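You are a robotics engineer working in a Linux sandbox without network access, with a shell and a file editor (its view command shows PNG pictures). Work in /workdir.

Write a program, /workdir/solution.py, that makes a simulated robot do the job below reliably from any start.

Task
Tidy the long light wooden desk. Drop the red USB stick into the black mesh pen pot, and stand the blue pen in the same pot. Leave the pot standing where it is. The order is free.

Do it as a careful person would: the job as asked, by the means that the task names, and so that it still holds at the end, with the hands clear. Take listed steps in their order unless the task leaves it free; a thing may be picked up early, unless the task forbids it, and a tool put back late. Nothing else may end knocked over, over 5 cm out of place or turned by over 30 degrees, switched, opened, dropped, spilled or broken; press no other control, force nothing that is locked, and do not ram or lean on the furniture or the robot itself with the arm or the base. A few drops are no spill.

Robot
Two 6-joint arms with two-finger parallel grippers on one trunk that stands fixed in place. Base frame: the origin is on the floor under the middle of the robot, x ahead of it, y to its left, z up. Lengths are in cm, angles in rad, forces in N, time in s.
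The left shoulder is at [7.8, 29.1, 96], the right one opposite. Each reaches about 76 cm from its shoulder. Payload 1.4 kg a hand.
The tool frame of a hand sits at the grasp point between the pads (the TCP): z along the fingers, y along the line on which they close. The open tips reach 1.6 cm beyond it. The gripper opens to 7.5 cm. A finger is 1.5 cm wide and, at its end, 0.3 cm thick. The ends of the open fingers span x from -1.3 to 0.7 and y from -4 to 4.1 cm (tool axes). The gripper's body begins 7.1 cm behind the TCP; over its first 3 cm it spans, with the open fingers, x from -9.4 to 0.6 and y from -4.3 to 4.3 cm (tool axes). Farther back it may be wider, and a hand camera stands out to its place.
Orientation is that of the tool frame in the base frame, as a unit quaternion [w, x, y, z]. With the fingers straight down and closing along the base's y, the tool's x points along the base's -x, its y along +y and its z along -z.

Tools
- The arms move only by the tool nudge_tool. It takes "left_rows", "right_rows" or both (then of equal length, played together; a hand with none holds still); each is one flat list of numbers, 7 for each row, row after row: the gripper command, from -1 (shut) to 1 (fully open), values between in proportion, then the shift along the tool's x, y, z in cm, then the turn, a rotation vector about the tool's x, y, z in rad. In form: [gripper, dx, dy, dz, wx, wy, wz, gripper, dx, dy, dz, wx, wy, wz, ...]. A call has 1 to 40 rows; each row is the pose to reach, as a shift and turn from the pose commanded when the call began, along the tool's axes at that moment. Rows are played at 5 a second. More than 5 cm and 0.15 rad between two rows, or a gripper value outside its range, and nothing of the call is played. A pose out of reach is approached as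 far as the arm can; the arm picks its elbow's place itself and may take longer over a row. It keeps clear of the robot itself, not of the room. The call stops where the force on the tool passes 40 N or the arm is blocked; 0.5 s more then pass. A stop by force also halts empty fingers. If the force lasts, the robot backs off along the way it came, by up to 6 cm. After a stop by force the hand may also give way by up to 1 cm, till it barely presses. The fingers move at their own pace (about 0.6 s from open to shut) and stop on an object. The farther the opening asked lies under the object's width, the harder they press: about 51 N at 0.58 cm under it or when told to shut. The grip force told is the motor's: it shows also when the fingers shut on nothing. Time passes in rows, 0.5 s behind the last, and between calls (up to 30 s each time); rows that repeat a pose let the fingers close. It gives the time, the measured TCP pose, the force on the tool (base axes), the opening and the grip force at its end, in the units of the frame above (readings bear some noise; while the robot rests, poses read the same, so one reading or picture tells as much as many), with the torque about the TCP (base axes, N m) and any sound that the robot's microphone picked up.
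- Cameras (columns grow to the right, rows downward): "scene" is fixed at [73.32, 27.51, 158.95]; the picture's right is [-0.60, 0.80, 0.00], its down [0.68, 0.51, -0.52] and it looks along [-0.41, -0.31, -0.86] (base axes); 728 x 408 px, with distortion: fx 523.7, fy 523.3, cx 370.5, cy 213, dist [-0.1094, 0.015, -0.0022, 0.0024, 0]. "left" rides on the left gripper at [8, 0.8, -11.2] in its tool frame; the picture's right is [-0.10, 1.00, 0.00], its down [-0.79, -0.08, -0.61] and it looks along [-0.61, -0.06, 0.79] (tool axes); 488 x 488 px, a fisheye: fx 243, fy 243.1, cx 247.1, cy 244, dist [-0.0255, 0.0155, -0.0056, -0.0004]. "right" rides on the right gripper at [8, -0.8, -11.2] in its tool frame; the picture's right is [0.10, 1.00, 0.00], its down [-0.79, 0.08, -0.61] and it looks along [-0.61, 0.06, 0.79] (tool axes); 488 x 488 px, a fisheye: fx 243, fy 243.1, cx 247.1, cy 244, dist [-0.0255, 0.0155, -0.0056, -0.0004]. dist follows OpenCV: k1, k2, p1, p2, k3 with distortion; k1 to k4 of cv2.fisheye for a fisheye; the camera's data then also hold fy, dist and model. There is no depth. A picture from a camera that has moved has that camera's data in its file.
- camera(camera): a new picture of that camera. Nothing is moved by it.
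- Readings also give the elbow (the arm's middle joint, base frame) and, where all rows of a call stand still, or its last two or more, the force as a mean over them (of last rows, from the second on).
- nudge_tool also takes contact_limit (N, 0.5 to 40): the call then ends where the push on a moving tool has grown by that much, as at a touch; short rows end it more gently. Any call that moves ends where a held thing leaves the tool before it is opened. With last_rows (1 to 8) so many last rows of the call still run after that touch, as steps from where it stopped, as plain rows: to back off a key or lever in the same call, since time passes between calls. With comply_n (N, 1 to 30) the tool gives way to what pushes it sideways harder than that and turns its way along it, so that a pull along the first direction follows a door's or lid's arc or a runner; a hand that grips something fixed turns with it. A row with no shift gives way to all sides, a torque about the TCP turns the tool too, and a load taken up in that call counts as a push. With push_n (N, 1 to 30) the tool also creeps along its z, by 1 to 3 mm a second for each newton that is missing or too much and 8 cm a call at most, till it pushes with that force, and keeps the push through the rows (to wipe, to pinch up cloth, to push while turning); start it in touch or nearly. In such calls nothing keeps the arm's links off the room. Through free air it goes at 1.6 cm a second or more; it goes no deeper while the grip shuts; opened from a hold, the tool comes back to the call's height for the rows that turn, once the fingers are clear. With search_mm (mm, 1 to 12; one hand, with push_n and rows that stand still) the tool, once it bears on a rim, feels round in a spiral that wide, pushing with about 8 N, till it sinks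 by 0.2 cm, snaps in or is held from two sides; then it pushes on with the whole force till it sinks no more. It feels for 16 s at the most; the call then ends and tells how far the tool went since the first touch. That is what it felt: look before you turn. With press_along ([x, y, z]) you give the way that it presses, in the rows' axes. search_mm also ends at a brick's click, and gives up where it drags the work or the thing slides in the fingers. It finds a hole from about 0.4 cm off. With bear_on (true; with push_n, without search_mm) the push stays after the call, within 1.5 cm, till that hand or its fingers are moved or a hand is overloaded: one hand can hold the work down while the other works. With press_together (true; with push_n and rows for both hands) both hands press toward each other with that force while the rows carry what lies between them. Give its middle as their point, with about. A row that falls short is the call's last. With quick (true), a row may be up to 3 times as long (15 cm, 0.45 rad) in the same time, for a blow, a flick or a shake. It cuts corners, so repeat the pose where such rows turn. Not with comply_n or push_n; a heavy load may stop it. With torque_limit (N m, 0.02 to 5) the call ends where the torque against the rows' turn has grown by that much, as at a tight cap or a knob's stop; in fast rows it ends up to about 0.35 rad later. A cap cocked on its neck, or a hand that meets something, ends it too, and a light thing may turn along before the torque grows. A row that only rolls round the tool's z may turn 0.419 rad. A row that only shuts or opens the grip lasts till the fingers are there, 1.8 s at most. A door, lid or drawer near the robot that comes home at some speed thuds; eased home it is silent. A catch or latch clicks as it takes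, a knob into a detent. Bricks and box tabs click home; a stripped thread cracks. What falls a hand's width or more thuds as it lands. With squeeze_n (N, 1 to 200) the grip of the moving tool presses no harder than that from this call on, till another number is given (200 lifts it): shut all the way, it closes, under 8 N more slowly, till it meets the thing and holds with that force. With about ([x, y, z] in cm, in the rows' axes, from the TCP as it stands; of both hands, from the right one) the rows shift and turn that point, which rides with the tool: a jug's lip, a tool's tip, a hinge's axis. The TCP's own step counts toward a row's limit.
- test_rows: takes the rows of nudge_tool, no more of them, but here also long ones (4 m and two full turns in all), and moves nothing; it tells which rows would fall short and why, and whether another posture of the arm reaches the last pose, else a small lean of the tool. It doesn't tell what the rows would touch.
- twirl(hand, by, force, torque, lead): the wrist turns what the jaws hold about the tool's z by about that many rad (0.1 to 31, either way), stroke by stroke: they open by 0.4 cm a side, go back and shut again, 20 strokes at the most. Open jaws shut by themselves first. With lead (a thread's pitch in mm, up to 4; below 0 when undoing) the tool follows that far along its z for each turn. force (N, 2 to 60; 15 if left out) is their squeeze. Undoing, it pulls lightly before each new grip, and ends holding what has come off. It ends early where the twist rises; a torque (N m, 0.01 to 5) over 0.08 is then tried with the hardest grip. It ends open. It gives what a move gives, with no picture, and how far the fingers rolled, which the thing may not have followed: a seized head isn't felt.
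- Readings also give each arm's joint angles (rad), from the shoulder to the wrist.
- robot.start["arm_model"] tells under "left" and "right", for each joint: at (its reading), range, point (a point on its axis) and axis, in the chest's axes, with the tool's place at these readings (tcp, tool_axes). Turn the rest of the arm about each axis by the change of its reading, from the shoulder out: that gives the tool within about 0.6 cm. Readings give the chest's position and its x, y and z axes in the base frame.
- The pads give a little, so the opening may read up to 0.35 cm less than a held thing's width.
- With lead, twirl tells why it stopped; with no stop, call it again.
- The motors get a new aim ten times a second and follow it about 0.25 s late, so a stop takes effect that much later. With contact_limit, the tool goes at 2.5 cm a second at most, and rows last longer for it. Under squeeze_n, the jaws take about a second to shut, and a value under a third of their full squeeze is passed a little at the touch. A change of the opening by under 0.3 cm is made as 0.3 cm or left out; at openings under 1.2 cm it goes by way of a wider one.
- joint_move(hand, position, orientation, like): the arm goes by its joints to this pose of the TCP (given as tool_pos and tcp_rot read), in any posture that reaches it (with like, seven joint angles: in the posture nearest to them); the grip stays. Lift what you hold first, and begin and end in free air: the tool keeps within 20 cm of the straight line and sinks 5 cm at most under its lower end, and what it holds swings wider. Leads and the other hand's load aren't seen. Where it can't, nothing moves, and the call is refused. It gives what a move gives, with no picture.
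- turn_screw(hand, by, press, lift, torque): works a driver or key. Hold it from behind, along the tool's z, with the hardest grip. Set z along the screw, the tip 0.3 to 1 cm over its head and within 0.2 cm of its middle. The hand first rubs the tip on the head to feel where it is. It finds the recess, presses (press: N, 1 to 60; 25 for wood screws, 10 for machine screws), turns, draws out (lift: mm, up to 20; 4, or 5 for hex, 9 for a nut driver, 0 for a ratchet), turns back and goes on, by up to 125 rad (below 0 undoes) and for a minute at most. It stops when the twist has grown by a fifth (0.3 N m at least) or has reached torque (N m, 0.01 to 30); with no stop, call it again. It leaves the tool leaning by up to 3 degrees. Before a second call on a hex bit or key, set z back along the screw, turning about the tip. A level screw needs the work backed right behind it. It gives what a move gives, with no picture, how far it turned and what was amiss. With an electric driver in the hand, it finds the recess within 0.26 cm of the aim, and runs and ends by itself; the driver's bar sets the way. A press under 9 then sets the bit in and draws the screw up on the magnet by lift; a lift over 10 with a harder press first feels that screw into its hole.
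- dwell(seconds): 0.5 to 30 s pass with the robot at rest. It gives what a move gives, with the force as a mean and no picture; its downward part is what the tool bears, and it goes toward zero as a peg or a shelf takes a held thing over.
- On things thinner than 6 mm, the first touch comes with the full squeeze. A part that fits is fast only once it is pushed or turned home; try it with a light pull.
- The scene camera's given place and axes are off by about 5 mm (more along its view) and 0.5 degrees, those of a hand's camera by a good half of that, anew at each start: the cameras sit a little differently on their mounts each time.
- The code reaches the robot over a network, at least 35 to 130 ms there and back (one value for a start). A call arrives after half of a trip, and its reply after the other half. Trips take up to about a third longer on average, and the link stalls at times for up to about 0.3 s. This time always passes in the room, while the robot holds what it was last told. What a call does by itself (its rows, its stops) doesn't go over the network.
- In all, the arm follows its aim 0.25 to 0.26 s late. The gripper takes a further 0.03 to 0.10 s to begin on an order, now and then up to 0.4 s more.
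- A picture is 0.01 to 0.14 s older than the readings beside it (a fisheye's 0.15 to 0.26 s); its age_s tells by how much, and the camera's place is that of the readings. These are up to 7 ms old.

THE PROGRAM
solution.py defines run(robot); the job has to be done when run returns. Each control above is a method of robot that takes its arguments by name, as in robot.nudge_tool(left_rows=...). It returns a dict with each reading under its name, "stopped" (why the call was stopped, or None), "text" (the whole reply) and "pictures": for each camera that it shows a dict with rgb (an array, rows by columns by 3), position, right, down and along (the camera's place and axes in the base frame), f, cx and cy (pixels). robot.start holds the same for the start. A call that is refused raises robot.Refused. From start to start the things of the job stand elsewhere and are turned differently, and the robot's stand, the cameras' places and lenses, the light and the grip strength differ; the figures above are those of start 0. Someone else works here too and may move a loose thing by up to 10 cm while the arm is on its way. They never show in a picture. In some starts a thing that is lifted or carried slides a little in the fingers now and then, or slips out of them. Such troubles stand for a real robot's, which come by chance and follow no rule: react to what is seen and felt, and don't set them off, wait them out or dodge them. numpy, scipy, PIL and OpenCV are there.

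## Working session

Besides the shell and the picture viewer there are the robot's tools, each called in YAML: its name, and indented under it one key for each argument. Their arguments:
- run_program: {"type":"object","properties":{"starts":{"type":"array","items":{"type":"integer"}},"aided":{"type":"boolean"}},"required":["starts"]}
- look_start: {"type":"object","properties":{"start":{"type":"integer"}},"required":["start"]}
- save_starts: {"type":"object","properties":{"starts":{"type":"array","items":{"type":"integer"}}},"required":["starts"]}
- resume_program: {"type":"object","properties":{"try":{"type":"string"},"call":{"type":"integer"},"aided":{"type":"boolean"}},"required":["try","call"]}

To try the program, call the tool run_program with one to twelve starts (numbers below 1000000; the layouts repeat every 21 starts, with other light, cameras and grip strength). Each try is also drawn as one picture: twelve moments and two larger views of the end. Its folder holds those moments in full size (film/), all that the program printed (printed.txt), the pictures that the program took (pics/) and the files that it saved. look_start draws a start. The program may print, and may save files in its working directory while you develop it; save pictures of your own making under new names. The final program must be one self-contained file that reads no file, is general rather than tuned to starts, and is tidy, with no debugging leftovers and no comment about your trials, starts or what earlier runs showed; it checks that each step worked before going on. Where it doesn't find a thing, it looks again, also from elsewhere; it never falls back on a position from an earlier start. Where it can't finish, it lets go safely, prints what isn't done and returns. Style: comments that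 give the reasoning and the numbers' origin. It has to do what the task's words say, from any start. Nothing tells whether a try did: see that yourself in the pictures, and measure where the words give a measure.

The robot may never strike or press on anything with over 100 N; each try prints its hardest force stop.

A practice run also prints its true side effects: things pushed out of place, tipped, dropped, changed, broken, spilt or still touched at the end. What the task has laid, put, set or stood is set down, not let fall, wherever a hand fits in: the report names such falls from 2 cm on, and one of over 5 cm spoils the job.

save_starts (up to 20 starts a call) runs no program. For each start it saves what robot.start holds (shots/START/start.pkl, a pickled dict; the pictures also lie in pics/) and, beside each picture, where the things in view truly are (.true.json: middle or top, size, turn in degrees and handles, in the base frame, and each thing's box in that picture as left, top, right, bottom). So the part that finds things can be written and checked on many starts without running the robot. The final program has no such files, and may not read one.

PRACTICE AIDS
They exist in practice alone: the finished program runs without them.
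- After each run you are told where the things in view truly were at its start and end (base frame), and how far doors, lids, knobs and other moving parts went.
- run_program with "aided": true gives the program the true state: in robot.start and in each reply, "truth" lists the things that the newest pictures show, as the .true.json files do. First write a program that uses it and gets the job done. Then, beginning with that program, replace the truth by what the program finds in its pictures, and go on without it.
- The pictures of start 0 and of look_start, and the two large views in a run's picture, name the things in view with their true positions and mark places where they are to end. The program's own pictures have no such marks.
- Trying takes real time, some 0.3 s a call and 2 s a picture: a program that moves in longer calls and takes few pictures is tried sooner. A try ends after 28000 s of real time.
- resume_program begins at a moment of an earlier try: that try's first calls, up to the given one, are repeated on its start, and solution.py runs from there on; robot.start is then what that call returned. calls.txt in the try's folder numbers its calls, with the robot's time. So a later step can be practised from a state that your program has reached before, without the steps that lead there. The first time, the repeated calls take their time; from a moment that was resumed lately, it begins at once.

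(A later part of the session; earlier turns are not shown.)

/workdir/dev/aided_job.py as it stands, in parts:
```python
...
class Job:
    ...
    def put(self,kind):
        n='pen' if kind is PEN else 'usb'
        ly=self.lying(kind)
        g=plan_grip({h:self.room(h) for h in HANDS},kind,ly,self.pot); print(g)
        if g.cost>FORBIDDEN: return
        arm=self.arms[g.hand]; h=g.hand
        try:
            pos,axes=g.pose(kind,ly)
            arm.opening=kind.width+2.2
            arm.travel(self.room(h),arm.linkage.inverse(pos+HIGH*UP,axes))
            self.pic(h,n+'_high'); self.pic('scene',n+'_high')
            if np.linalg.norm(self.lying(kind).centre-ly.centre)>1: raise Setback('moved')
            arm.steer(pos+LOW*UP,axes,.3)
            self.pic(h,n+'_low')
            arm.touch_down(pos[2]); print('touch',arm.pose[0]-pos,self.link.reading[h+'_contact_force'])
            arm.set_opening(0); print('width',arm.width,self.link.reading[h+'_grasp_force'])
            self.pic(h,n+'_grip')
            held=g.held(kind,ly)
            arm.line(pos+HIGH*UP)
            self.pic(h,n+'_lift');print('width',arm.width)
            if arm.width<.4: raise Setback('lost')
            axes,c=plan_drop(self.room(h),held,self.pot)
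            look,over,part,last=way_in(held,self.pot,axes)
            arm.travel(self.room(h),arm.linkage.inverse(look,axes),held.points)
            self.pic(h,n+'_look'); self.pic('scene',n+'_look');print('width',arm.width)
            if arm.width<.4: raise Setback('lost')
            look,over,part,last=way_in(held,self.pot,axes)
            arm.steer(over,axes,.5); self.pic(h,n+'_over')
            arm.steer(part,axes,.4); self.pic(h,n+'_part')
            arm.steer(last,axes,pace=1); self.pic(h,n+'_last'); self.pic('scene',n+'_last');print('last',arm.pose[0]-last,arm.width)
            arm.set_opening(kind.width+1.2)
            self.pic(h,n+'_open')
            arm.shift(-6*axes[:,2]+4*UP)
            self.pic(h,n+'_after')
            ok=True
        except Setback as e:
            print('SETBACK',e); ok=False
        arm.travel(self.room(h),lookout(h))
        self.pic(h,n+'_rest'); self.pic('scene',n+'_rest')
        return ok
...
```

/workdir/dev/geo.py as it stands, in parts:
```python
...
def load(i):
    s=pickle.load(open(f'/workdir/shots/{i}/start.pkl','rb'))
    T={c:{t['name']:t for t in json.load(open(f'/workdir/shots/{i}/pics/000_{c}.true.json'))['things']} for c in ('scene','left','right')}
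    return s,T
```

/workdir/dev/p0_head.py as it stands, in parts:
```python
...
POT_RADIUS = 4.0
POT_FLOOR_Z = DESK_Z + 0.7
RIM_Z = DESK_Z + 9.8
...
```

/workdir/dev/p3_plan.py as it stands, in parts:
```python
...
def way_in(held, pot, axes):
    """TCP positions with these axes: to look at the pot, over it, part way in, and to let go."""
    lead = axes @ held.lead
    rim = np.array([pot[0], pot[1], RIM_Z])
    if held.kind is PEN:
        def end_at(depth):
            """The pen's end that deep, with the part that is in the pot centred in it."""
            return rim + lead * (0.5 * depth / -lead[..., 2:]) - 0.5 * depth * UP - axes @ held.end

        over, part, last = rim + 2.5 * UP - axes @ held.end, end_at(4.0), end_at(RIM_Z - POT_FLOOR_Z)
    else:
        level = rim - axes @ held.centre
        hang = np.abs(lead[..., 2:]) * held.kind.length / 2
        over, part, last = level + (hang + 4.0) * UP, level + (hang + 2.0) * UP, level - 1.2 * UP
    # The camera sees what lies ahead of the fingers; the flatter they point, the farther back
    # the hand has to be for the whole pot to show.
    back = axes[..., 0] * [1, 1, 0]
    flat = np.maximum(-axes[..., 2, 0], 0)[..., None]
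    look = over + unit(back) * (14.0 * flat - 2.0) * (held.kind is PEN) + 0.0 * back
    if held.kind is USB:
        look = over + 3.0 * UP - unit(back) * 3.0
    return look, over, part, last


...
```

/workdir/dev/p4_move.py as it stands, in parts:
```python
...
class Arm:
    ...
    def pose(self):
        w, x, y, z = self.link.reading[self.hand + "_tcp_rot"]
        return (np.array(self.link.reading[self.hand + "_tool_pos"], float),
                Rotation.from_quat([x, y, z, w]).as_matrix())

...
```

View /workdir/pics/h.png

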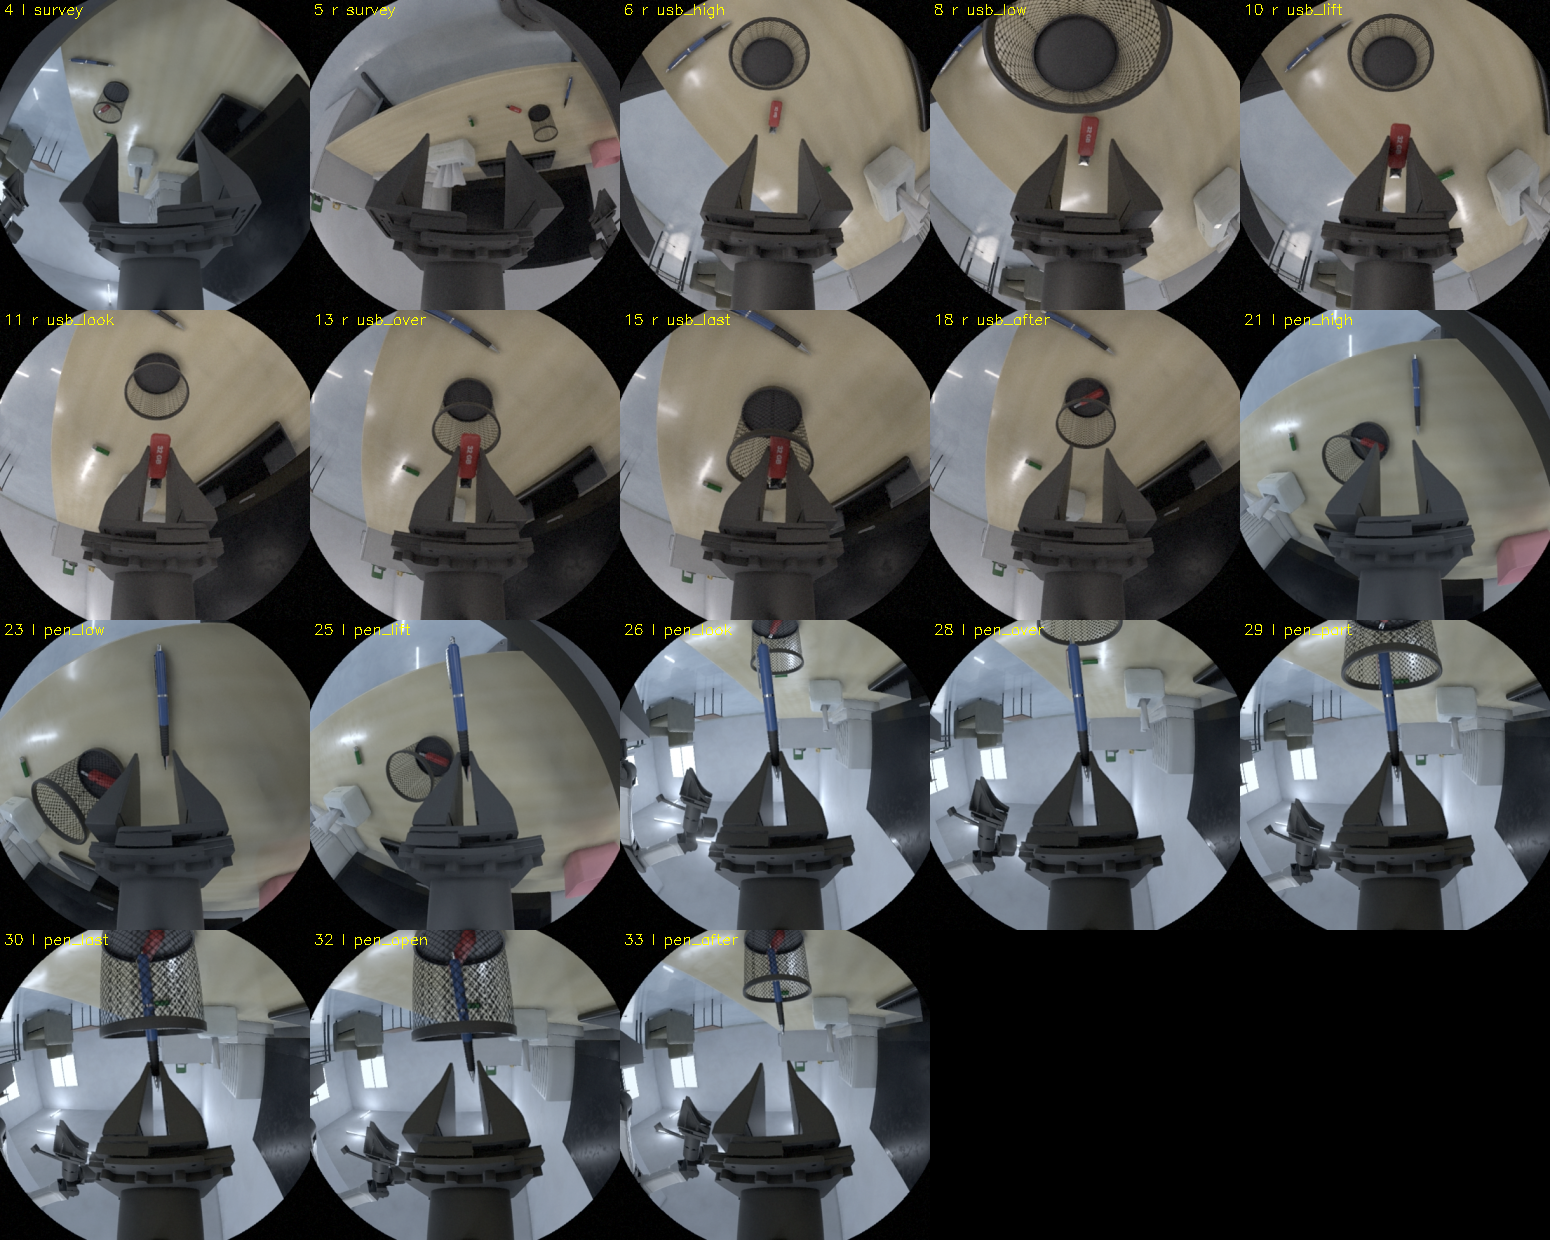

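```bash
cd /workdir/dev; sed -i 's/POT_FLOOR_Z = DESK_Z + 0.7/POT_FLOOR_Z = DESK_Z + 0.4/' p0_head.py; sed -i 's/(14.0 \* flat - 2.0)/(17.0 * flat - 2.0)/' p3_plan.py
sed -i "s/; print(g)//; s/; print('touch'.*//; s/; print('width',arm.width,self.*//; s/;print('width',arm.width)//; s/;print('last',arm.pose.*//" aided_job.py
sed -i "s/self.pic(h,n+'_open')/pass/; s/; self.pic('scene',n+'_last')//" aided_job.py
cat p0_head.py p2_arm.py p3_plan.py p4_move.py aided_job.py harness.py > ../solution.py
```

```text
(no output)
```

run_program:
  starts: [2,3,4,6,7,8,9,10,14,16,17,18]
  aided: true

```text
start 2: the program ran to its end; ended at 96 s after 76 calls; force stops 0; side effects: none; picture: runs/006_start2/film.png
truly, at the start (base frame, cm): usb stick middle [55.9, -15.9, 70.4], turned 25.0 degrees; pen pot middle [42.1, -2.3, 74.9], turned 173.0 degrees; pen middle [33.3, 15.6, 70.5], turned -80.0 degrees; thick old television middle [67.7, 32.8, 99.0], turned -40.0 degrees
truly, at the end (base frame, cm): usb stick middle [42.3, -2.5, 70.8], turned 9.0 degrees; pen pot middle [42.1, -2.3, 74.9], turned 173.0 degrees; pen middle [42.5, -2.6, 76.3], turned 119.0 degrees; thick old television middle [67.7, 32.8, 99.0], turned -40.0 degrees; pink plastic box middle [22.3, 60.5, 75.5], turned 53.0 degrees
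   [robot] 49.7 stopped in row 5 (left hand): the held thing left the tool; the commanded pose is now the measured one
SETBACK the left arm did not get through its move

start 3: the program ran to its end; ended at 62 s after 60 calls; force stops 0; side effects: pen pot was pushed out of place; pen is still touched; picture: runs/006_start3/film.png
truly, at the start (base frame, cm): usb stick middle [51.1, -13.4, 70.4], turned -25.0 degrees; pen pot middle [39.0, -6.9, 74.9], turned -57.0 degrees; pen middle [23.5, 7.3, 70.5], turned -8.0 degrees; aa battery middle [51.9, -24.0, 70.7], turned 45.0 degrees
truly, at the end (base frame, cm): usb stick middle [36.0, 17.7, 70.8], turned 105.0 degrees; pen pot middle [36.1, 17.2, 74.9], turned -34.0 degrees; pen middle [24.9, 28.7, 95.0], turned -23.0 degrees; aa battery middle [51.9, -24.0, 70.7], turned 45.0 degrees; pink plastic box middle [25.8, 56.9, 75.5], turned 53.0 degrees; thick old television middle [71.2, 29.2, 99.0], turned -40.0 degrees
SETBACK the left arm did not get through its move

start 4: the program ran to its end; ended at 59 s after 48 calls; force stops 0; side effects: none; picture: runs/006_start4/film.png
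truly, at the start (base frame, cm): usb stick middle [57.6, -26.2, 70.4], turned -69.0 degrees; pen pot middle [61.2, -3.0, 74.9], turned -98.0 degrees; pen middle [40.9, 2.6, 70.5], turned 15.0 degrees
truly, at the end (base frame, cm): usb stick middle [63.1, -21.8, 70.4], turned -61.0 degrees; pen pot middle [61.4, -3.1, 74.9], turned -98.0 degrees; pen middle [61.8, -3.7, 76.3], turned -54.0 degrees; pink plastic box middle [29.4, 53.4, 75.5], turned 53.0 degrees
SETBACK lost

start 6: the program ran to its end; ended at 84 s after 80 calls; force stops 0; side effects: none; picture: runs/006_start6/film.png
truly, at the start (base frame, cm): usb stick middle [56.8, -29.3, 70.4], turned -179.0 degrees; pen pot middle [46.1, -16.0, 74.9], turned 7.0 degrees; pen middle [34.2, -2.7, 70.5], turned -11.0 degrees
truly, at the end (base frame, cm): usb stick middle [45.9, -16.2, 70.8], turned -139.0 degrees; pen pot middle [46.1, -16.0, 74.9], turned 7.0 degrees; pen middle [47.8, -17.6, 77.9], turned -39.0 degrees; pink plastic box middle [25.8, 56.9, 75.5], turned 53.0 degrees; thick old television middle [71.2, 29.2, 99.0], turned -40.0 degrees
SETBACK lost

start 7: the program ran to its end; ended at 94 s after 78 calls; force stops 0; side effects: none; picture: runs/006_start7/film.png
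truly, at the start (base frame, cm): usb stick middle [51.8, -15.4, 70.4], turned -7.0 degrees; pen pot middle [41.5, -0.2, 74.9], turned -51.0 degrees; pen middle [39.2, 12.7, 70.5], turned 78.0 degrees
truly, at the end (base frame, cm): usb stick middle [41.8, -0.2, 70.8], turned 56.0 degrees; pen pot middle [41.6, -0.3, 74.9], turned -51.0 degrees; pen middle [41.8, -1.2, 76.2], turned -42.0 degrees; pink plastic box middle [29.4, 60.5, 75.5], turned 53.0 degrees
   [robot] 29.5 heard: thud
   [robot] 51.0 stopped in row 7 (left hand): the held thing left the tool; the commanded pose is now the measured one
SETBACK the left arm did not get through its move

start 8: the program ran to its end; ended at 106 s after 97 calls; force stops 0; side effects: none; picture: runs/006_start8/film.png
truly, at the start (base frame, cm): usb stick middle [53.7, -16.6, 70.4], turned -24.0 degrees; pen pot middle [52.3, -4.4, 74.9], turned 50.0 degrees; pen middle [34.1, 20.5, 70.5], turned 81.0 degrees; thick old television middle [67.7, 32.7, 99.0], turned -40.0 degrees
truly, at the end (base frame, cm): usb stick middle [52.7, -5.1, 70.8], turned -3.0 degrees; pen pot middle [52.3, -4.5, 74.9], turned 50.0 degrees; pen middle [52.8, -4.6, 76.2], turned 138.0 degrees; thick old television middle [67.7, 32.7, 99.0], turned -40.0 degrees; pink plastic box middle [22.3, 60.5, 75.5], turned 53.0 degrees; aa battery middle [61.2, -18.3, 70.7], turned 45.0 degrees
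SETBACK lost
   [robot] 66.1 stopped in row 6 (left hand): the held thing left the tool; the commanded pose is now the measured one
SETBACK the left arm did not get through its move

start 9: the program ran to its end; ended at 69 s after 63 calls; force stops 0; side effects: none; picture: runs/006_start9/film.png
truly, at the start (base frame, cm): usb stick middle [57.2, -24.5, 70.4], turned -94.0 degrees; pen pot middle [50.1, -9.0, 74.9], turned -147.0 degrees; pen middle [43.1, 10.7, 70.5], turned 6.0 degrees
truly, at the end (base frame, cm): usb stick middle [50.4, -9.5, 70.8], turned -151.0 degrees; pen pot middle [50.2, -9.0, 74.9], turned -147.0 degrees; pen middle [50.6, -9.6, 76.3], turned -63.0 degrees; pink plastic box middle [25.8, 56.9, 75.5], turned 53.0 degrees; thick old television middle [71.2, 29.2, 99.0], turned -40.0 degrees

start 10: the program ran to its end; ended at 73 s after 63 calls; force stops 0; side effects: none; picture: runs/006_start10/film.png
truly, at the start (base frame, cm): usb stick middle [56.1, -11.4, 70.4], turned -39.0 degrees; pen pot middle [57.0, 4.2, 74.9], turned 99.0 degrees; pen middle [36.6, 4.9, 70.5], turned -41.0 degrees
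truly, at the end (base frame, cm): usb stick middle [57.0, 3.4, 70.8], turned -18.0 degrees; pen pot middle [56.8, 2.6, 74.9], turned 90.0 degrees; pen middle [57.2, 3.0, 76.4], turned 78.0 degrees

start 14: the program ran to its end; ended at 96 s after 80 calls; force stops 0; side effects: none; picture: runs/006_start14/film.png
truly, at the start (base frame, cm): usb stick middle [49.7, -1.6, 70.4], turned -107.0 degrees; pen pot middle [31.7, -3.3, 74.9], turned 34.0 degrees; pen middle [28.0, 15.8, 70.5], turned 36.0 degrees; pink plastic box middle [29.4, 53.4, 75.5], turned 53.0 degrees; thick old television middle [74.7, 25.7, 99.0], turned -40.0 degrees
truly, at the end (base frame, cm): usb stick middle [33.9, -4.9, 70.8], turned -54.0 degrees; pen pot middle [33.6, -4.5, 74.9], turned 30.0 degrees; pen middle [33.5, -5.2, 76.3], turned -102.0 degrees; pink plastic box middle [29.4, 53.4, 75.5], turned 53.0 degrees; aa battery middle [52.7, -9.8, 70.7], turned 45.0 degrees
   [robot] 57.0 stopped in row 8 (left hand): the held thing left the tool; the commanded pose is now the measured one
SETBACK the left arm did not get through its move

start 16: the program ran to its end; ended at 88 s after 65 calls; force stops 1, the hardest at 40 N; side effects: pen is still touched; picture: runs/006_start16/film.png
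truly, at the start (base frame, cm): usb stick middle [51.8, -2.6, 70.4], turned 14.0 degrees; pen pot middle [35.0, 5.7, 74.9], turned -130.0 degrees; pen middle [26.9, 20.9, 70.5], turned -64.0 degrees; thick old television middle [71.2, 36.3, 99.0], turned -40.0 degrees; pink plastic box middle [25.8, 64.0, 75.5], turned 53.0 degrees
truly, at the end (base frame, cm): usb stick middle [35.2, 5.7, 70.8], turned 48.0 degrees; pen pot middle [35.0, 5.7, 74.9], turned -130.0 degrees; pen middle [25.3, 27.9, 95.3], turned 162.0 degrees; aa battery middle [55.4, -5.4, 70.7], turned 45.0 degrees; pink plastic box middle [25.8, 64.0, 75.5], turned 53.0 degrees
   [robot] 57.7 stopped in row 6 (left hand): the held thing left the tool; the commanded pose is now the measured one
SETBACK the left arm did not get through its move
   [robot] 79.5 stops so far: 1, the hardest at 40 N
stopped in row 1 (left hand): the force on the tool passed its limit at 40 N (the readings are from after the stop); the commanded pose is now the measured one
SETBACK the left arm did not get through its move
   [robot] 85.2 stops so far: 1, the hardest at 40 N
   [robot] 87.6 stops so far: 1, the hardest at 40 N

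start 17: the program ran to its end; ended at 67 s after 63 calls; force stops 0; side effects: none; picture: runs/006_start17/film.png
truly, at the start (base frame, cm): usb stick middle [45.0, -21.0, 70.4], turned 132.0 degrees; pen pot middle [40.3, -2.4, 74.9], turned 104.0 degrees; pen middle [32.8, 10.5, 70.5], turned -165.0 degrees; aa battery middle [62.0, -19.2, 70.7], turned 45.0 degrees
truly, at the end (base frame, cm): usb stick middle [42.2, -3.7, 70.8], turned -161.0 degrees; pen pot middle [41.7, -3.9, 74.9], turned 101.0 degrees; pen middle [42.4, -3.7, 76.3], turned 136.0 degrees; pink plastic box middle [25.8, 56.9, 75.5], turned 53.0 degrees; aa battery middle [62.0, -19.2, 70.7], turned 45.0 degrees

start 18: the program ran to its end; ended at 68 s after 65 calls; force stops 0; side effects: none; picture: runs/006_start18/film.png
truly, at the start (base frame, cm): usb stick middle [44.3, -23.8, 70.4], turned -118.0 degrees; pen pot middle [32.3, -13.5, 74.9], turned -123.0 degrees; pen middle [24.7, -0.8, 70.5], turned 15.0 degrees; aa battery middle [35.3, -45.0, 70.7], turned 0.0 degrees
truly, at the end (base frame, cm): usb stick middle [32.3, -14.2, 70.8], turned -166.0 degrees; pen pot middle [32.3, -13.5, 74.9], turned -123.0 degrees; pen middle [32.6, -14.0, 76.3], turned -56.0 degrees; aa battery middle [35.3, -45.0, 70.7], turned 0.0 degrees; pink plastic box middle [63.5, 22.0, 75.5], turned 8.0 degrees; white paper tissue middle [52.4, -60.4, 81.7], its own corners [[54.3, -66.0, 75.2], [51.3, -54.8, 75.4], [51.1, -52.5, 88.1], [53.2, -68.2, 88.1]], 11% lying open
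```

```bash
cd /workdir/dev; cat > trace.py <<'E'
import pickle,sys,numpy as np,base
def trace(run,only=None):
    print(run)
    prev=None
    for i,e in enumerate(pickle.load(open(f'/workdir/runs/{run}/log.pkl','rb'))):
        if e['cam']=='scene' or e['tag'] in('start','survey'): continue
        n='pen' if e['tag'].startswith('pen') else 'usb stick'
        if only and not n.startswith(only): continue
        h=e['cam']; p,R=base.pose(e['reading'],h); t=e['truth'][n]
        c=np.array(t['centre']); ext=t['foot_top_z'][1]-t['foot_top_z'][0]
        print(f" {i:2d} {e['reading']['time']:5.1f} {e['tag']:9s}{h[0]} tcp {p.round(1)} in tool {((c-p)@R).round(1)} c {c} yaw {t['yaw']:.0f} tilt {t['tilt']} ext {ext:.1f} w {e['reading'][h+'_width']} pot {e['truth']['pen pot']['centre'][:2]}")
for a in sys.argv[1:]:
    r,*o=a.split(':'); trace(r,*o)
E
python3 trace.py 006_start3:pen 006_start16:pen 006_start10:pen 006_start14:pen 006_start17:pen 006_start4 | grep -v _low
```

```text
006_start3
 19  36.6 pen_high l tcp [28.1  6.7 84. ] in tool [ 1.   0.1 14.2] c [23.5  7.3 70.5] yaw -8 tilt 0 ext 1.0 w 3.21 pot [39.0, -6.9]
 22  44.0 pen_grip l tcp [28.   6.4 71.5] in tool [4.4 1.4 2.1] c [23.4  8.4 70.6] yaw -10 tilt 3 ext 1.3 w 0.78 pot [39.0, -6.9]
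 23  46.4 pen_lift l tcp [27.9  6.9 83.3] in tool [4.4 1.5 2.3] c [23.3  9.  82.3] yaw -10 tilt 5 ext 1.5 w 0.78 pot [39.0, -6.9]
 24  51.5 pen_look l tcp [31.4  0.9 94.4] in tool [6.6 1.7 3.1] c [32.3  2.5 87.1] yaw -55 tilt 73 ext 13.9 w 0.78 pot [39.0, -6.9]
 26  54.0 pen_over l tcp [40.  -8.3 94. ] in tool [6.7 1.5 3.3] c [40.7 -6.9 86.5] yaw -54 tilt 73 ext 13.9 w 0.78 pot [39.0, -6.9]
 27  55.6 pen_part l tcp [40.2 -7.9 87.9] in tool [6.7 1.5 3.2] c [40.8 -6.5 80.5] yaw -53 tilt 73 ext 14.0 w 0.78 pot [39.0, -6.9]
 28  61.9 pen_rest l tcp [29.1 26.9 98.7] in tool [5.5 0.2 2.2] c [24.9 28.7 95. ] yaw -23 tilt 22 ext 6.3 w 0.78 pot [36.1, 17.2]
006_start16
 19  49.7 pen_high l tcp [25.  25.3 84. ] in tool [ 3.5 -2.7 13.7] c [26.9 20.9 70.5] yaw -64 tilt 0 ext 1.0 w 3.2 pot [35.0, 5.7]
 22  56.0 pen_grip l tcp [25.6 25.5 71.8] in tool [ 4.7 -0.6  1.6] c [28.  21.3 70.6] yaw -62 tilt 13 ext 1.4 w 1.09 pot [35.0, 5.7]
 23  65.6 pen_rest l tcp [29.3 26.9 98.7] in tool [11.2 -4.2 26.4] c [26.2 21.1 70.5] yaw -63 tilt 0 ext 1.0 w 0.0 pot [35.0, 5.7]
 25  74.0 pen_high l tcp [24.4 25.5 84.1] in tool [ 3.5 -3.7 13.4] c [26.2 21.1 70.5] yaw -63 tilt 0 ext 1.0 w 3.2 pot [35.0, 5.7]
 28  87.6 pen_rest l tcp [29.2 26.8 98.6] in tool [ 5.  -0.2  1.6] c [25.3 27.9 95.3] yaw 162 tilt 36 ext 7.2 w 1.14 pot [35.0, 5.7]
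006_start10
 19  44.5 pen_high r tcp [40.2  1.7 84. ] in tool [ 2.3 -0.1 14.1] c [36.6  4.9 70.5] yaw -41 tilt 0 ext 1.0 w 3.3 pot [56.8, 2.6]
 22  51.3 pen_grip r tcp [40.5  2.3 71.6] in tool [ 4.4 -0.8  1.9] c [36.5  4.8 70.5] yaw -42 tilt 1 ext 1.0 w 0.75 pot [56.8, 2.6]
 23  53.7 pen_lift r tcp [39.8  1.7 82.8] in tool [ 4.5 -0.8  2.1] c [35.7  4.2 81.5] yaw -42 tilt 2 ext 1.2 w 0.75 pot [56.8, 2.6]
 24  59.2 pen_look r tcp [46.7 -3.1 93.4] in tool [ 7.  -1.7  3. ] c [47.2 -4.7 85.7] yaw 40 tilt 73 ext 13.9 w 0.75 pot [56.8, 2.6]
 26  62.4 pen_over r tcp [58.4  3.5 94.1] in tool [ 7.  -1.7  3.1] c [59.1  2.  86.4] yaw 41 tilt 74 ext 14.0 w 0.75 pot [56.8, 2.6]
 27  64.1 pen_part r tcp [58.1  3.4 87.9] in tool [ 7.  -1.8  3. ] c [58.9  1.8 80.3] yaw 41 tilt 75 ext 14.0 w 0.75 pot [56.8, 2.6]
 28  66.3 pen_last r tcp [58.3  3.6 84.4] in tool [ 7.  -1.9  2.2] c [59.   1.9 77.1] yaw 40 tilt 70 ext 13.7 w 0.75 pot [56.8, 2.6]
 29  69.5 pen_afterr tcp [52.7  0.1 87.5] in tool [7.8 0.2 9.5] c [57.2  3.  76.4] yaw 78 tilt 73 ext 12.6 w 2.18 pot [56.8, 2.6]
 30  73.1 pen_rest r tcp [ 29.6 -26.9  99.2] in tool [-25.   15.2  36.3] c [57.2  3.  76.4] yaw 78 tilt 73 ext 12.6 w 2.18 pot [56.8, 2.6]
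006_start14
 19  46.4 pen_high l tcp [31.6 18.6 84. ] in tool [ 2.1 -0.1 14. ] c [28.  15.8 70.5] yaw 36 tilt 0 ext 1.0 w 3.3 pot [32.6, -3.1]
 22  54.5 pen_grip l tcp [32.2 18.1 71.5] in tool [4.5 0.5 1.9] c [28.1 15.6 70.5] yaw 33 tilt 1 ext 1.0 w 0.82 pot [32.6, -3.1]
 23  60.9 pen_rest l tcp [29.4 26.7 99. ] in tool [ 8.5 -7.3 28. ] c [28.2 17.  70.5] yaw 33 tilt 18 ext 1.3 w 0.0 pot [32.6, -3.1]
 25  64.9 pen_high l tcp [31.9 19.7 83.9] in tool [ 2.1 -0.2 14. ] c [28.2 17.  70.5] yaw 33 tilt 18 ext 1.3 w 3.19 pot [32.6, -3.1]
 28  72.8 pen_grip l tcp [32.5 19.  71.5] in tool [4.4 0.5 1.8] c [28.3 16.8 70.5] yaw 30 tilt 24 ext 1.5 w 0.82 pot [32.6, -3.1]
 29  75.3 pen_lift l tcp [31.8 19.5 83.4] in tool [4.4 0.5 2. ] c [27.5 17.3 82.2] yaw 30 tilt 26 ext 1.7 w 0.82 pot [32.6, -3.1]
 30  81.3 pen_look l tcp [27.   7.  93.9] in tool [6.5 1.4 2.5] c [27.8  8.2 86.9] yaw -64 tilt 73 ext 13.9 w 0.82 pot [32.6, -3.1]
 32  84.0 pen_over l tcp [33.2 -4.5 94. ] in tool [6.7 1.5 2.4] c [34.2 -3.2 86.9] yaw -69 tilt 74 ext 13.9 w 0.82 pot [32.6, -3.1]
 33  86.6 pen_part l tcp [33.2 -4.2 87.4] in tool [6.6 1.4 2.5] c [34.2 -3.  80.4] yaw -69 tilt 74 ext 14.0 w 0.82 pot [32.6, -3.1]
 34  88.7 pen_last l tcp [33.7 -4.5 84.2] in tool [6.5 1.5 2.4] c [35.1 -3.7 77.3] yaw -74 tilt 78 ext 14.2 w 0.82 pot [33.6, -4.5]
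 35  92.3 pen_afterl tcp [30.2  1.  88.4] in tool [ 8.1 -0.3 11.4] c [33.5 -5.2 76.3] yaw -102 tilt 105 ext 12.5 w 2.23 pot [33.6, -4.5]
 36  95.6 pen_rest l tcp [29.2 26.7 98.7] in tool [ -6.1 -25.7  29. ] c [33.5 -5.2 76.3] yaw -102 tilt 105 ext 12.5 w 2.23 pot [33.6, -4.5]
006_start17
 19  39.5 pen_high l tcp [37.6 11.8 84.2] in tool [ 2.6  0.1 14.3] c [32.8 10.5 70.5] yaw -165 tilt 0 ext 1.0 w 3.15 pot [40.3, -2.6]
 22  46.4 pen_grip l tcp [37.7 11.4 71.4] in tool [4.7 0.5 1.7] c [32.8 10.6 70.5] yaw -162 tilt 0 ext 1.0 w 1.13 pot [40.3, -2.6]
 23  48.8 pen_lift l tcp [37.3 11.9 83.2] in tool [4.8 0.4 1.9] c [32.3 11.  82.2] yaw -162 tilt 2 ext 1.2 w 1.13 pot [40.3, -2.6]
 24  54.0 pen_look l tcp [32.4  5.5 94.2] in tool [6.9 0.8 2.5] c [32.4  6.6 87. ] yaw 142 tilt 73 ext 13.9 w 1.13 pot [40.3, -2.6]
 26  56.4 pen_over l tcp [41.2 -3.8 94.4] in tool [6.9 0.9 2.4] c [41.4 -2.6 87.1] yaw 139 tilt 74 ext 14.0 w 1.13 pot [40.3, -2.6]
 27  58.0 pen_part l tcp [41.5 -3.8 88.1] in tool [7.  0.9 2.4] c [41.6 -2.6 80.8] yaw 139 tilt 74 ext 13.9 w 1.13 pot [40.3, -2.6]
 28  60.2 pen_last l tcp [41.7 -3.9 84.5] in tool [6.8 1.  2.3] c [42.3 -3.  77.4] yaw 140 tilt 78 ext 14.1 w 1.13 pot [41.7, -3.8]
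 29  63.4 pen_afterl tcp [36.6  1.  87.9] in tool [ 8.3  0.7 11. ] c [42.4 -3.7 76.3] yaw 136 tilt 56 ext 12.3 w 2.23 pot [41.7, -3.9]
 30  66.7 pen_rest l tcp [28.2 27.6 96.3] in tool [-13.  -21.1  31.1] c [42.4 -3.7 76.3] yaw 136 tilt 56 ext 12.3 w 2.23 pot [41.7, -3.9]
006_start4
  6   9.9 usb_high r tcp [ 57.4 -25.8  84.2] in tool [-0.6  0.2 13.7] c [ 57.6 -26.2  70.4] yaw -69 tilt 0 ext 0.9 w 4.0 pot [61.2, -3.0]
  9  17.1 usb_grip r tcp [ 57.6 -25.7  71.6] in tool [-1.8 -6.5  1.1] c [ 63.1 -21.8  70.4] yaw -61 tilt 0 ext 0.9 w 0.0 pot [61.2, -3.0]
 10  19.7 usb_lift r tcp [ 57.1 -25.8  82.6] in tool [-2.6 -7.2 12. ] c [ 63.1 -21.8  70.4] yaw -61 tilt 0 ext 0.9 w 0.0 pot [61.2, -3.0]
 11  24.8 usb_rest r tcp [ 29.4 -26.8  99. ] in tool [-20.3 -10.8  38.1] c [ 63.1 -21.8  70.4] yaw -61 tilt 0 ext 0.9 w 0.0 pot [61.2, -3.0]
 13  28.8 pen_high l tcp [45.3  3.9 84. ] in tool [ 4.7  0.  13.4] c [40.9  2.6 70.5] yaw 15 tilt 0 ext 1.0 w 3.23 pot [61.2, -3.0]
 16  35.2 pen_grip l tcp [45.4  3.7 71.7] in tool [4.6 0.5 1.2] c [40.8  3.  70.5] yaw 13 tilt 0 ext 1.0 w 0.8 pot [61.2, -3.0]
 17  37.7 pen_lift l tcp [45.   4.  82.6] in tool [4.6 0.4 1.2] c [40.4  3.2 81.5] yaw 12 tilt 1 ext 1.3 w 0.8 pot [61.2, -3.0]
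 18  42.5 pen_look l tcp [50.5  3.4 93.1] in tool [5.4 0.6 1.3] c [50.6  4.  87.6] yaw -40 tilt 73 ext 14.0 w 0.8 pot [61.2, -3.0]
 20  46.1 pen_over l tcp [62.7 -3.9 93.2] in tool [5.5 0.5 1.2] c [62.7 -3.4 87.6] yaw -40 tilt 74 ext 13.9 w 0.8 pot [61.2, -3.0]
 21  48.5 pen_part l tcp [62.5 -3.7 87.4] in tool [5.5 0.3 1.3] c [62.5 -3.4 81.7] yaw -41 tilt 75 ext 14.0 w 0.8 pot [61.2, -3.0]
 22  50.8 pen_last l tcp [62.  -3.7 82.9] in tool [5.4 0.5 1.2] c [62.2 -3.2 77.3] yaw -42 tilt 76 ext 14.0 w 0.8 pot [61.4, -3.1]
 23  54.4 pen_afterl tcp [56.6 -0.4 85.8] in tool [ 7.4 -0.2  8.6] c [61.8 -3.7 76.3] yaw -54 tilt 72 ext 12.5 w 2.2 pot [61.4, -3.1]
 24  58.5 pen_rest l tcp [29.5 26.8 99.1] in tool [-29.4 -13.8  38. ] c [61.8 -3.7 76.3] yaw -54 tilt 72 ext 12.5 w 2.2 pot [61.4, -3.1]
```

```bash
cd /workdir/dev; python3 - <<'E'
import pickle,cv2,numpy as np
rows=[]
for r in ('006_start10','006_start17','006_start4'):
    L=pickle.load(open(f'/workdir/runs/{r}/log.pkl','rb'))
    ims=[e['pic']['rgb'][:300,130:370,::-1] for e in L if e['cam']!='scene' and e['tag'] in('pen_low','pen_grip','pen_lift','pen_look','pen_part','pen_last')][-6:]
    rows.append(np.hstack(ims))
cv2.imwrite('../pics/h.png',np.clip(255*(np.vstack(rows)/255.)**.7,0,255).astype(np.uint8))
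E
python3 trace.py 006_start2 006_start6 006_start7 006_start8 006_start9 006_start18 006_start10:usb 006_start14:usb 006_start17:usb 006_start3:usb| grep -E 'start|lift|look|last' | cut -c1-140
```

```text
006_start2
 10  19.4 usb_lift r tcp [ 54.8 -16.4  82.6] in tool [-0.5 -0.3  1.6] c [ 55.7 -16.3  81.2] yaw 26 tilt 2 ext 1.1 w 1.7 pot [42.1, -2.3]
 11  21.9 usb_look r tcp [44.2 -1.1 87.7] in tool [-0.5 -0.2  1.8] c [44.9 -0.8 86. ] yaw 31 tilt 7 ext 1.6 w 1.7 pot [42.1, -2.3]
 15  26.7 usb_last r tcp [41.7 -2.4 80.6] in tool [-0.6 -0.4  1.7] c [42.6 -2.3 79.1] yaw 31 tilt 5 ext 1.4 w 1.7 pot [42.1, -2.3]
 29  73.5 pen_lift l tcp [31.6 20.7 83.3] in tool [ 4.6 -0.   2.2] c [32.5 15.9 81.9] yaw -80 tilt 5 ext 1.2 w 1.09 pot [42.1, -2.3]
 30  82.1 pen_look l tcp [33.8  5.9 93.8] in tool [6.6 1.  2.4] c [34.   7.1 86.9] yaw 138 tilt 70 ext 13.7 w 1.09 pot [42.1, -2.3]
 34  89.1 pen_last l tcp [43.2 -3.5 83.8] in tool [6.6 1.2 1.7] c [43.4 -2.  77. ] yaw 135 tilt 68 ext 13.6 w 1.05 pot [42.1, -2.3]
006_start6
 10  17.0 usb_lift r tcp [ 56.6 -29.2  82.6] in tool [ 2.8  7.6 11.9] c [ 56.5 -21.6  70.4] yaw -178 tilt 0 ext 0.9 w 0.0 pot [46.1, -16.0]
 17  35.3 usb_lift r tcp [ 56.4 -21.8  82.7] in tool [ 0.8 -0.3  1.5] c [ 55.8 -21.9  81.1] yaw -180 tilt 2 ext 1.1 w 1.7 pot [46.1, -16.0]
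 18  37.2 usb_look r tcp [ 48.8 -15.3  88.7] in tool [ 1.  -0.3  1.5] c [ 48.7 -15.6  86.9] yaw -167 tilt 19 ext 2.8 w 1.7 pot [46.1, -16.0]
 22  42.2 usb_last r tcp [ 46.1 -15.9  80. ] in tool [ 1.  -0.3  1.4] c [ 46.1 -16.2  78.2] yaw -167 tilt 21 ext 2.9 w 1.7 pot [46.1, -16.0]
 30  63.0 pen_lift l tcp [38.5 -3.1 82.8] in tool [4.4 0.1 1.5] c [34.1 -2.3 81.4] yaw -9 tilt 1 ext 1.2 w 0.77 pot [46.1, -16.0]
 31  67.5 pen_look l tcp [37.3 -7.1 93.3] in tool [5.1 0.  1. ] c [37.  -6.8 88.1] yaw -42 tilt 74 ext 13.9 w 0.77 pot [46.1, -16.0]
 35  75.7 pen_last l tcp [ 46.8 -16.8  83.4] in tool [5.  0.1 1.1] c [ 46.8 -16.8  78.3] yaw -40 tilt 77 ext 14.1 w 0.77 pot [46.1, -16.0]
006_start7
 10  20.2 usb_lift r tcp [ 50.8 -15.3  82.7] in tool [-0.5 -0.1  1.3] c [ 51.3 -15.5  81.4] yaw -4 tilt 2 ext 1.1 w 1.71 pot [41.5, -0.2]
 11  23.4 usb_look r tcp [43.1  1.1 87.8] in tool [-0.6 -0.3  1.5] c [43.9  1.4 86.4] yaw 47 tilt 4 ext 1.2 w 1.71 pot [41.5, -0.2]
 15  27.7 usb_last r tcp [41.2 -0.4 81.1] in tool [-0.6 -0.4  1.3] c [42.1 -0.1 79.9] yaw 47 tilt 5 ext 1.5 w 1.71 pot [41.5, -0.2]
 29  72.5 pen_lift l tcp [40.2 18.9 83.2] in tool [ 4.4 -0.4  2.1] c [39.9 14.2 81.9] yaw 84 tilt 54 ext 1.6 w 0.78 pot [41.5, -0.2]
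 30  80.3 pen_look l tcp [33.3  8.1 93.8] in tool [ 4.7 -0.3  1.8] c [32.8  8.1 88.8] yaw -37 tilt 80 ext 14.1 w 0.78 pot [41.5, -0.2]
 34  87.1 pen_last l tcp [41.8 -0.7 82.3] in tool [ 4.6 -0.3  1.9] c [41.5 -0.7 77.3] yaw -40 tilt 81 ext 14.2 w 0.78 pot [41.5, -0.3]
006_start8
 10  18.3 usb_lift r tcp [ 52.6 -16.3  82.7] in tool [ 9.8  3.1 10.2] c [ 47.4 -10.6  70.4] yaw -22 tilt 0 ext 0.9 w 0.0 pot [52.3, -4.4]
 17  34.0 usb_lift r tcp [ 46.  -10.6  83.1] in tool [-0.1 -0.7  1.8] c [ 46.8 -11.3  81.5] yaw -19 tilt 7 ext 1.3 w 1.68 pot [52.3, -4.4]
 18  37.3 usb_look r tcp [53.9 -3.5 88.7] in tool [ 0.3 -0.7  1.9] c [54.9 -3.7 87. ] yaw 31 tilt 5 ext 1.3 w 1.68 pot [52.3, -4.4]
 22  43.8 usb_last r tcp [51.3 -4.7 80.1] in tool [ 0.3 -0.8  1.7] c [52.2 -5.1 78.5] yaw 31 tilt 4 ext 1.3 w 1.7 pot [52.3, -4.5]
 36  85.3 pen_lift l tcp [33.2 15.1 83.3] in tool [4.7 0.5 1.8] c [34.5 19.9 82.3] yaw 80 tilt 0 ext 1.1 w 1.1 pot [52.3, -4.5]
 37  90.7 pen_look l tcp [42.5  1.3 93.8] in tool [4.7 0.3 2.2] c [42.6  1.7 88.6] yaw 142 tilt 75 ext 14.1 w 1.1 pot [52.3, -4.5]
 41  98.7 pen_last l tcp [53.3 -5.1 83.4] in tool [4.7 0.1 2.1] c [53.4 -5.1 78.2] yaw 145 tilt 77 ext 14.1 w 1.08 pot [52.3, -4.5]
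006_start9
 10  17.8 usb_lift r tcp [ 56.8 -24.3  82.6] in tool [0.7 0.3 1.5] c [ 56.6 -24.7  81. ] yaw -94 tilt 2 ext 1.0 w 1.72 pot [50.1, -9.0]
 11  21.4 usb_look r tcp [52.5 -7.8 88.4] in tool [ 1.1 -0.6  1.9] c [52.7 -8.3 86.2] yaw -150 tilt 17 ext 2.6 w 1.72 pot [50.1, -9.0]
 15  26.7 usb_last r tcp [50.  -9.1 80. ] in tool [ 1.  -0.5  1.7] c [50.3 -9.5 78.1] yaw -150 tilt 19 ext 2.7 w 1.72 pot [50.1, -9.0]
 23  48.0 pen_lift l tcp [47.3 11.2 82.7] in tool [4.4 0.2 1.3] c [42.8 11.  81.5] yaw 4 tilt 1 ext 1.4 w 0.78 pot [50.1, -9.0]
 24  53.0 pen_look l tcp [41.5  0.  93.2] in tool [5.2 0.6 1.3] c [41.8  0.5 87.9] yaw -51 tilt 72 ext 13.9 w 0.78 pot [50.1, -9.0]
 28  61.1 pen_last l tcp [50.8 -9.7 82.5] in tool [5.  0.3 1.4] c [51.1 -9.6 77.3] yaw -54 tilt 74 ext 13.9 w 0.78 pot [50.2, -9.0]
006_start18
 10  18.5 usb_lift r tcp [ 44.2 -23.7  82.9] in tool [ 0.4 -0.3  1.3] c [ 44.2 -24.3  81.7] yaw -118 tilt 2 ext 1.1 w 1.7 pot [32.3, -13.5]
 11  21.3 usb_look r tcp [ 34.2 -11.9  89.6] in tool [ 0.9 -0.8  1.6] c [ 34.8 -12.5  87.7] yaw -135 tilt 33 ext 3.9 w 1.7 pot [32.3, -13.5]
 15  25.6 usb_last r tcp [ 32.1 -13.7  80. ] in tool [ 0.9 -0.8  1.6] c [ 32.7 -14.2  78.1] yaw -136 tilt 34 ext 4.0 w 1.7 pot [32.3, -13.5]
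 23  47.2 pen_lift l tcp [29.   0.6 83.1] in tool [4.7 0.1 2.1] c [24.1 -0.6 81.9] yaw 19 tilt 1 ext 1.2 w 0.78 pot [32.3, -13.5]
 24  53.5 pen_look l tcp [29.6 -2.2 94.4] in tool [ 6.1 -0.6  1.6] c [28.8 -1.3 88.1] yaw -59 tilt 76 ext 14.0 w 0.78 pot [32.3, -13.5]
 28  60.6 pen_last l tcp [ 32.7 -14.9  83.6] in tool [ 6.4 -0.6  1. ] c [ 31.8 -13.6  77.2] yaw -62 tilt 72 ext 13.8 w 0.78 pot [32.3, -13.5
006_start10
 10  19.9 usb_lift r tcp [ 55.4 -11.2  82.6] in tool [-0.1  0.4  2. ] c [ 55.2 -11.6  80.6] yaw -35 tilt 3 ext 1.1 w 1.7 pot [57.0, 4.2]
 11  26.9 usb_look r tcp [58.8  4.9 89. ] in tool [ 0.9 -1.6  2.1] c [60.5  4.  86.9] yaw -142 tilt 46 ext 4.9 w 1.7 pot [57.0, 4.2]
 15  32.9 usb_last r tcp [56.8  4.2 80.5] in tool [ 0.8 -1.6  2.1] c [58.6  3.4 78.6] yaw -142 tilt 50 ext 5.1 w 1.7 pot [57.0, 4.1]
006_start14
 10  22.3 usb_lift l tcp [49.5 -0.9 82.6] in tool [0.5 0.9 2. ] c [48.6 -1.4 80.6] yaw -111 tilt 0 ext 0.9 w 1.72 pot [31.7, -3.3]
 11  29.9 usb_look l tcp [33.1 -5.4 89.4] in tool [2.7 1.5 1.7] c [33.6 -3.3 86.6] yaw 118 tilt 27 ext 3.6 w 1.7 pot [31.7, -3.3]
 15  35.5 usb_last l tcp [32.3 -4.1 82.6] in tool [2.5 1.5 0.8] c [32.7 -1.9 80.6] yaw 118 tilt 13 ext 2.3 w 1.7 pot [32.3, -3.9]
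006_start17
 10  20.1 usb_lift r tcp [ 44.9 -21.2  82.8] in tool [ 0.4 -0.1  1.2] c [ 44.4 -20.9  81.6] yaw 134 tilt 2 ext 1.1 w 1.73 pot [40.3, -2.4]
 11  25.4 usb_look r tcp [42.2 -0.6 89.2] in tool [ 1.6 -1.2  1.9] c [42.7 -1.8 86.8] yaw -134 tilt 34 ext 4.0 w 1.7 pot [40.3, -2.4]
 15  30.2 usb_last r tcp [40.  -2.7 80. ] in tool [ 1.5 -1.   1.7] c [40.5 -3.7 77.8] yaw -134 tilt 35 ext 4.1 w 1.7 pot [40.3, -2.5]
006_start3
 10  19.4 usb_lift r tcp [ 50.2 -13.4  82.8] in tool [-0.4 -0.   1.5] c [ 50.5 -13.4  81.2] yaw -24 tilt 1 ext 1.0 w 1.71 pot [39.0, -6.9]
 11  22.8 usb_look r tcp [40.8 -6.  88.3] in tool [-0.3 -0.   1.5] c [41.3 -5.7 86.9] yaw 31 tilt 15 ext 2.4 w 1.71 pot [39.0, -6.9]
 15  27.5 usb_last r tcp [38.2 -7.3 79.8] in tool [-0.3 -0.   1.4] c [38.7 -7.  78.5] yaw 31 tilt 16 ext 2.5 w 1.71 pot [39.0, -6.9]
```

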